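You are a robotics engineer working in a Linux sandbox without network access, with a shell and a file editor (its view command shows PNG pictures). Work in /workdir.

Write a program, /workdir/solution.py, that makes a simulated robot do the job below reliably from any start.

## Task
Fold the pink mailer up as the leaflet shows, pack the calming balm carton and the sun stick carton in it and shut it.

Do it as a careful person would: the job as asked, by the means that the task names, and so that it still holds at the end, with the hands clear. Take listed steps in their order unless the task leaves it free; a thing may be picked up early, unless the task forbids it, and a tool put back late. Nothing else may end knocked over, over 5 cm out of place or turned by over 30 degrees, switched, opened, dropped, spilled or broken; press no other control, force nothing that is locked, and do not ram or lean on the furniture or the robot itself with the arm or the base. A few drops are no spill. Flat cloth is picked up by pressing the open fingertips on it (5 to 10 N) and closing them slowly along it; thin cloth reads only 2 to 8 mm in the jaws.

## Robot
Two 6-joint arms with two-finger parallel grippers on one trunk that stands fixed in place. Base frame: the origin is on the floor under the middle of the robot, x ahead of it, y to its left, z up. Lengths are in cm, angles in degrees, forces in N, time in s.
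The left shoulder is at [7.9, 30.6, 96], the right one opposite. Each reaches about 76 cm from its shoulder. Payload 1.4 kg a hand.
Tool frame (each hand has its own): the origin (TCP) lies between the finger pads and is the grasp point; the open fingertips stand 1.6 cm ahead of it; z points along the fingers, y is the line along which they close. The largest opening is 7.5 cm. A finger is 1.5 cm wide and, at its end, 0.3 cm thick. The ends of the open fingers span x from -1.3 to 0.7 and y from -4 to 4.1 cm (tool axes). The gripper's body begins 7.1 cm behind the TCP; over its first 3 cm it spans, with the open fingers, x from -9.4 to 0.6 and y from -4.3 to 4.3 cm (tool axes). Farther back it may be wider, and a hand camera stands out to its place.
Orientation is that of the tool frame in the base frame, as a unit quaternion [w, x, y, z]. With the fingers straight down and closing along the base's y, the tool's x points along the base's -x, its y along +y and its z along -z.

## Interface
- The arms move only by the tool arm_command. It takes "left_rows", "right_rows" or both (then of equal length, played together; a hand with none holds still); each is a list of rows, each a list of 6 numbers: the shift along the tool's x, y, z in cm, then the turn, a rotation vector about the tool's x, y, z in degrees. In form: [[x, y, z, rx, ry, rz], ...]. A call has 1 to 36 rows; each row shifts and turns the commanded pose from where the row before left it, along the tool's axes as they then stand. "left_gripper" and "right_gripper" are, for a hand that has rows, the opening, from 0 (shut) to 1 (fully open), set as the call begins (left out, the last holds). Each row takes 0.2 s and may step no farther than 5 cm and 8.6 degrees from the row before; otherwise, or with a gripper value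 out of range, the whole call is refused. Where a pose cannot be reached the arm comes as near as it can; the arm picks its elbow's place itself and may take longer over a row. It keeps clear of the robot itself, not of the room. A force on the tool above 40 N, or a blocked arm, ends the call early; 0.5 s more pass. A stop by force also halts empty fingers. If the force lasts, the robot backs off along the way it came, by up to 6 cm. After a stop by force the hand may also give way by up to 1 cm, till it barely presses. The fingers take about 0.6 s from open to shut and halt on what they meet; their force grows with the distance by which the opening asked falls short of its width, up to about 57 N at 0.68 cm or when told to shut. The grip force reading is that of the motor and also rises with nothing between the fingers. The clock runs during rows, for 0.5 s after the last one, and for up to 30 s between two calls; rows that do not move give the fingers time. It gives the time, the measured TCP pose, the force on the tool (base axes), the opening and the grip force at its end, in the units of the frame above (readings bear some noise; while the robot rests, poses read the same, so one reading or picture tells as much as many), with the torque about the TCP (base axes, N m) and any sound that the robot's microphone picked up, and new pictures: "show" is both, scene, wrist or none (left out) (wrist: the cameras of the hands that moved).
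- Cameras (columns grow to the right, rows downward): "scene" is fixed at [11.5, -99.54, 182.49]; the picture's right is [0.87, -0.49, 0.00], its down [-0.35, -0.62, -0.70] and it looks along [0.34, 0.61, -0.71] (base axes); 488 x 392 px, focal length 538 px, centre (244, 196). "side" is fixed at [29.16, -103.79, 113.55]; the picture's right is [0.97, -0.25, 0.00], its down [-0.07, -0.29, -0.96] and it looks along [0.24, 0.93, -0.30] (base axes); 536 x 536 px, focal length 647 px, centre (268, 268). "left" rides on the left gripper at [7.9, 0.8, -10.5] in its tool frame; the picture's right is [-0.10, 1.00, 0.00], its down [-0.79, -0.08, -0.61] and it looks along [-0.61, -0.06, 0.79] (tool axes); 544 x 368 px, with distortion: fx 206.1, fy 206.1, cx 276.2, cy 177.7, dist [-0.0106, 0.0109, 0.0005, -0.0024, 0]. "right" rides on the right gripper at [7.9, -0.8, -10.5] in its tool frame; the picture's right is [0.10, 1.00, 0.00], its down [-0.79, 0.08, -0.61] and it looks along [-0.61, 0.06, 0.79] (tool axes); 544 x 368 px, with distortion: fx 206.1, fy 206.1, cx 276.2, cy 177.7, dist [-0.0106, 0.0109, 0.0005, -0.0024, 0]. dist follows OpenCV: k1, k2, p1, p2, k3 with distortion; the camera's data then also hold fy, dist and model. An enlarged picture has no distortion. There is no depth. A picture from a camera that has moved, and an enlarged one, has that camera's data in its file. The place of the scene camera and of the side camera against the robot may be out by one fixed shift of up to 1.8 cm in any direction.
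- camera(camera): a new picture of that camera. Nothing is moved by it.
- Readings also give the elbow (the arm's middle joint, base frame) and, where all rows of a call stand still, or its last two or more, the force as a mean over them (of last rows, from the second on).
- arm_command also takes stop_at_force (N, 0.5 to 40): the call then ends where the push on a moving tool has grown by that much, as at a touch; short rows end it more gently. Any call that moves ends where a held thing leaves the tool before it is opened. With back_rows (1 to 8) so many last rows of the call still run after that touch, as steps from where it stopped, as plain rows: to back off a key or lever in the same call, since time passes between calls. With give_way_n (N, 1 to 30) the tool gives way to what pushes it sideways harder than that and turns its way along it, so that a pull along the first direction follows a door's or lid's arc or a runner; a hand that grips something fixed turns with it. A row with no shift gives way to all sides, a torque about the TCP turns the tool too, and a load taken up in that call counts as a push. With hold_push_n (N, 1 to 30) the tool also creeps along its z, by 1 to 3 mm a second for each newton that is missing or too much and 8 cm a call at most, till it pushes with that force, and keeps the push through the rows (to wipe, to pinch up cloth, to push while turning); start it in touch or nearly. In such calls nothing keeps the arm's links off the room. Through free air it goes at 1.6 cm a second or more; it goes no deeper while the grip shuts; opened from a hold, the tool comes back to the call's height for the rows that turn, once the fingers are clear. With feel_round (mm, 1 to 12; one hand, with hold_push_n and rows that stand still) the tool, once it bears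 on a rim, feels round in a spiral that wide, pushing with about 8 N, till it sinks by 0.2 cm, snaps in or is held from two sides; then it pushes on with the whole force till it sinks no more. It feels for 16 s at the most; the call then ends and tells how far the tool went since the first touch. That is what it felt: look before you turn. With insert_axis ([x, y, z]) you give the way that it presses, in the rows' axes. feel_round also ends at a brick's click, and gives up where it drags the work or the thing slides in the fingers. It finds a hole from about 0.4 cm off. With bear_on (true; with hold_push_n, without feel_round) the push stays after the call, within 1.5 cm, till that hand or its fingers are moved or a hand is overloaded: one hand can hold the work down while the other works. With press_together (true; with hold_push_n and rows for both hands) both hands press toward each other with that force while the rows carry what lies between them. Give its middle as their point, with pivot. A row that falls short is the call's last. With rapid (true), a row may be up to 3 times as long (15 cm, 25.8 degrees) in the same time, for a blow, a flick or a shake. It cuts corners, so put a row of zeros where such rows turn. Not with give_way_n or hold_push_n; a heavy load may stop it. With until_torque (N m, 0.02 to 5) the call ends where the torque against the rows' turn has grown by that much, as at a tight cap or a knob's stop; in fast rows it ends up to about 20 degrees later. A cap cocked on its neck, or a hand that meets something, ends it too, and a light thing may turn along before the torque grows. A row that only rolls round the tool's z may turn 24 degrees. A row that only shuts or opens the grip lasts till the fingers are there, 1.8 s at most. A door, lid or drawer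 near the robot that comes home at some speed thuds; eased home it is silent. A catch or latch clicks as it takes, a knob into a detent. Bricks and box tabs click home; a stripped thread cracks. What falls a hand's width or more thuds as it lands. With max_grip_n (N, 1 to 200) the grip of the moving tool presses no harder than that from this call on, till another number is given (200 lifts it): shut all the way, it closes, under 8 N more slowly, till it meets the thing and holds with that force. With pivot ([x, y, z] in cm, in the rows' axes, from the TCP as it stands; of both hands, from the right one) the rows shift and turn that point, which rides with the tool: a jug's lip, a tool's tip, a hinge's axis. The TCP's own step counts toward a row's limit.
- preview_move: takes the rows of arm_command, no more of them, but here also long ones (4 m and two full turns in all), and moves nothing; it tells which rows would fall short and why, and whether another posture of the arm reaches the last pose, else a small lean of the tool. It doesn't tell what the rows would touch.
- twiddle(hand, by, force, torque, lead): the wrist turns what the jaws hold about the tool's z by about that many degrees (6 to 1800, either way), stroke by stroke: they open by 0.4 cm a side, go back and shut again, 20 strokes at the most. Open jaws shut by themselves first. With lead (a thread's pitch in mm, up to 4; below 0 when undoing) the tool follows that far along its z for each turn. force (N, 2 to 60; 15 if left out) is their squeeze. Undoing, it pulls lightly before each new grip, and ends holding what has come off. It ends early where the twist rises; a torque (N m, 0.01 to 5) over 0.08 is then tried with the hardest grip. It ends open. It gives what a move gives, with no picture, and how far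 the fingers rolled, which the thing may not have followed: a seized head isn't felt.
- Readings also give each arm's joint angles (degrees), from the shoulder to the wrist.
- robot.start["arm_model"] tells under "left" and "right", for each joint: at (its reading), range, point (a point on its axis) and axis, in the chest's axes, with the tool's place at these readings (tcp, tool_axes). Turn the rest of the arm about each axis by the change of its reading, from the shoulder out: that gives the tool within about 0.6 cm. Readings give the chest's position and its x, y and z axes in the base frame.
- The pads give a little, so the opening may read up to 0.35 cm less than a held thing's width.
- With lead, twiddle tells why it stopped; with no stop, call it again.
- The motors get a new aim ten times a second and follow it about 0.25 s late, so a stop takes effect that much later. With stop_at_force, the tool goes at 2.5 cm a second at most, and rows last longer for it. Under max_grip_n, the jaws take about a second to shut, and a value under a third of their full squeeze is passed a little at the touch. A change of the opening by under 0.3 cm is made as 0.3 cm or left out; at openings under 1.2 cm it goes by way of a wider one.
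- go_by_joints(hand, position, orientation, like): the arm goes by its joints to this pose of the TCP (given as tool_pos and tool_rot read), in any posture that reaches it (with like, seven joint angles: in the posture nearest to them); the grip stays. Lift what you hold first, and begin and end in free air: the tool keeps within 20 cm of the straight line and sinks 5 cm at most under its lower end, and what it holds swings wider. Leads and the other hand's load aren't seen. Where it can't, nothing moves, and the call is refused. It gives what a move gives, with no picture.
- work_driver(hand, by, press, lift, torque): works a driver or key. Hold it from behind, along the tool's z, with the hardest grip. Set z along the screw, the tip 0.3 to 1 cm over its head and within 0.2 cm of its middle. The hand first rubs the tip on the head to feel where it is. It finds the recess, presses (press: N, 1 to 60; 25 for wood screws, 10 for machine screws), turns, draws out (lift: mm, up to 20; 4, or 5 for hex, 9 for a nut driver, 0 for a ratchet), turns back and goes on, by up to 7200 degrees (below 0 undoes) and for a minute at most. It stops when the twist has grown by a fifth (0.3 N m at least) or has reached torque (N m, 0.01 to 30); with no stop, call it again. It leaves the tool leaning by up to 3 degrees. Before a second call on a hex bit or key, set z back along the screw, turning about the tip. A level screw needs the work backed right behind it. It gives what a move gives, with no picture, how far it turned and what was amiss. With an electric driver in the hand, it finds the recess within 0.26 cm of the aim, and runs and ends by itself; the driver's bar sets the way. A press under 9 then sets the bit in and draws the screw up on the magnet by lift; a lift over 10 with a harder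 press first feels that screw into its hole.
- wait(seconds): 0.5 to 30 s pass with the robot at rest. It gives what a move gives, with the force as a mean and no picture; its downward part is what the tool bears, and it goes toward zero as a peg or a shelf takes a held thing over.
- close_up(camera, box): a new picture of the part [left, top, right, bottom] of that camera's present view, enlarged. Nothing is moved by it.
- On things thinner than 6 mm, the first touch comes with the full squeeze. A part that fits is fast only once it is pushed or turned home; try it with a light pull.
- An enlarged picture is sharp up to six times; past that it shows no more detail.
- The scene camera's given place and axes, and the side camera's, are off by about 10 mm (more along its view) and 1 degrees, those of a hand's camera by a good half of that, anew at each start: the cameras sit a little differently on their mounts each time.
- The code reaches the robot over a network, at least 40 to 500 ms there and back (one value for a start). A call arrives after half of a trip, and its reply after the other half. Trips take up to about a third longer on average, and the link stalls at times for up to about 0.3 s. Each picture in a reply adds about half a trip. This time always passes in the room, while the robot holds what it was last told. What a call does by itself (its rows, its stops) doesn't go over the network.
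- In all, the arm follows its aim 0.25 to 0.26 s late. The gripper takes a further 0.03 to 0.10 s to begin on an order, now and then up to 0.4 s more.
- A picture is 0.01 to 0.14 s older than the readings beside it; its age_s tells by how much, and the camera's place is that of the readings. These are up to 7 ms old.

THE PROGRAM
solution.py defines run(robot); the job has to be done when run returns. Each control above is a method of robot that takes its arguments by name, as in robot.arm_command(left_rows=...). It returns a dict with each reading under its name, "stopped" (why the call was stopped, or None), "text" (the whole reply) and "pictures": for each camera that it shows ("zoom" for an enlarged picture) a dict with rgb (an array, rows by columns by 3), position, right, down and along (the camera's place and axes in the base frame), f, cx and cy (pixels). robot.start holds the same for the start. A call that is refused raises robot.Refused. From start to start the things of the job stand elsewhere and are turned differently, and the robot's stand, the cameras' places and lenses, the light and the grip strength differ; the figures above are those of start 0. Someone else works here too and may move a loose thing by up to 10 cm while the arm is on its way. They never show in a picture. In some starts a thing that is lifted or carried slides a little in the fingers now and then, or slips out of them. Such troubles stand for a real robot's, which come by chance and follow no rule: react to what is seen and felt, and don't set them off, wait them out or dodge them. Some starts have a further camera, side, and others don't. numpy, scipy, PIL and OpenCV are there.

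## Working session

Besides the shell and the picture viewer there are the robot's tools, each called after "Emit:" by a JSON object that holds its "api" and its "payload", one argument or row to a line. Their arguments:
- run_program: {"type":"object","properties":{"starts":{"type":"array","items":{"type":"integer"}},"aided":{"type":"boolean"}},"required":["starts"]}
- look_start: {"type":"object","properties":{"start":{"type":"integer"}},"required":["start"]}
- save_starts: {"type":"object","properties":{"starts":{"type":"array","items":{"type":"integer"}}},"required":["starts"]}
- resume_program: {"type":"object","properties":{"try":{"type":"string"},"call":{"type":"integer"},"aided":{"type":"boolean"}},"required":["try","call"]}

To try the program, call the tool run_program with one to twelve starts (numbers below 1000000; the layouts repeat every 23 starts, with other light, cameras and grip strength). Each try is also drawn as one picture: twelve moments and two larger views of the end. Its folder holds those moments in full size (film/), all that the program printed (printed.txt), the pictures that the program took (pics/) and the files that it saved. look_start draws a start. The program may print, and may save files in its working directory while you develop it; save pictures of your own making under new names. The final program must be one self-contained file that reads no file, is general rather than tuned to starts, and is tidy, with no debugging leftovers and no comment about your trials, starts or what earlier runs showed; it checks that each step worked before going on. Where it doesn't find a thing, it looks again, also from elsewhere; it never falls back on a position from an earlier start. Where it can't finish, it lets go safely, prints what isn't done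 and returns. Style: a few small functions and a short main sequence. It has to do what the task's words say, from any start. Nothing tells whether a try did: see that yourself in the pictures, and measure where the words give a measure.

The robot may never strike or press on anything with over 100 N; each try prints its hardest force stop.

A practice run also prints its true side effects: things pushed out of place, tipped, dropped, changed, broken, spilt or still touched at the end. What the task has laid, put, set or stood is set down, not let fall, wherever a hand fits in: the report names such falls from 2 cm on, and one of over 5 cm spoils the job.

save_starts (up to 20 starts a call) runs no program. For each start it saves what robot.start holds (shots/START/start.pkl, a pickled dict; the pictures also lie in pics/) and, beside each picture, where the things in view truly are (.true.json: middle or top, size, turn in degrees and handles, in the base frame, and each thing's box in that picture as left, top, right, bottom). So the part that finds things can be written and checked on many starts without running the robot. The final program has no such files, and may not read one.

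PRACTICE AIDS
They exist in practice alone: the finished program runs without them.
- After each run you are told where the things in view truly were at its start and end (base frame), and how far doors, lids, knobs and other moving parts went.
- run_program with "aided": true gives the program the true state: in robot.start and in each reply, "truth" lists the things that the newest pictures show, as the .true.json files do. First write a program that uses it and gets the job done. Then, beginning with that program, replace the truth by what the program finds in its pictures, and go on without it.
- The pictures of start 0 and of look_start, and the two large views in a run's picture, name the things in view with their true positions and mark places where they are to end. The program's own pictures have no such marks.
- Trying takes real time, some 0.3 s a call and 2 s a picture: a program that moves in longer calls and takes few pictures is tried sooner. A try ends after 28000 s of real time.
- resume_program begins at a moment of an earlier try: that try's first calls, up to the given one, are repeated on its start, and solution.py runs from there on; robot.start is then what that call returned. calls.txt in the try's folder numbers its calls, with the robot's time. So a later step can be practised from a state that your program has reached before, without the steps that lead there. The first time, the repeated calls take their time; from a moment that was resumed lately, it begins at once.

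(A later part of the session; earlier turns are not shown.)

View /workdir/ends_118b.png

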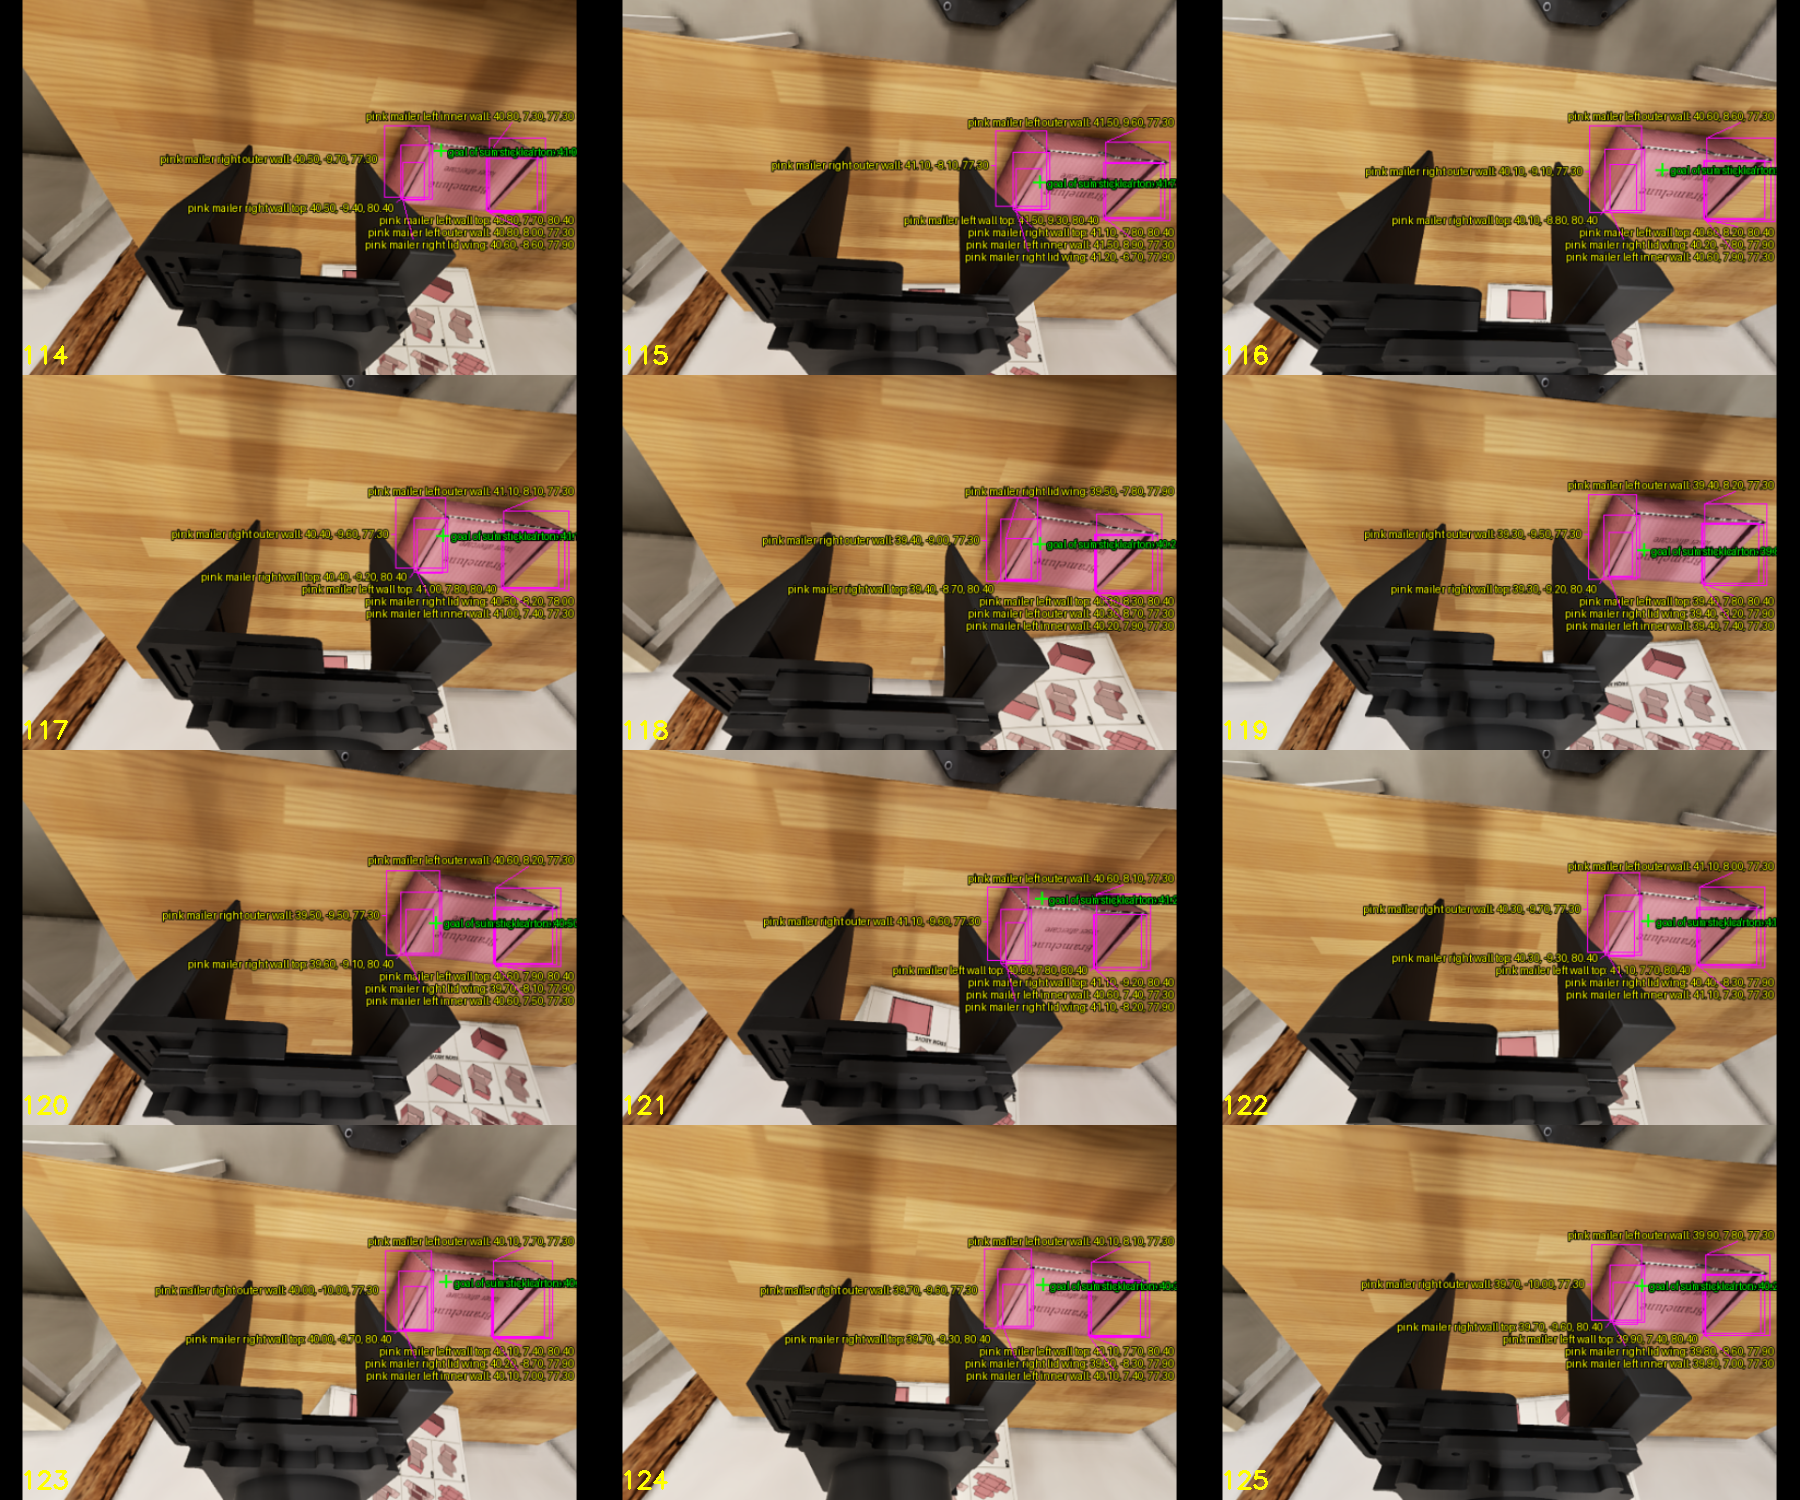

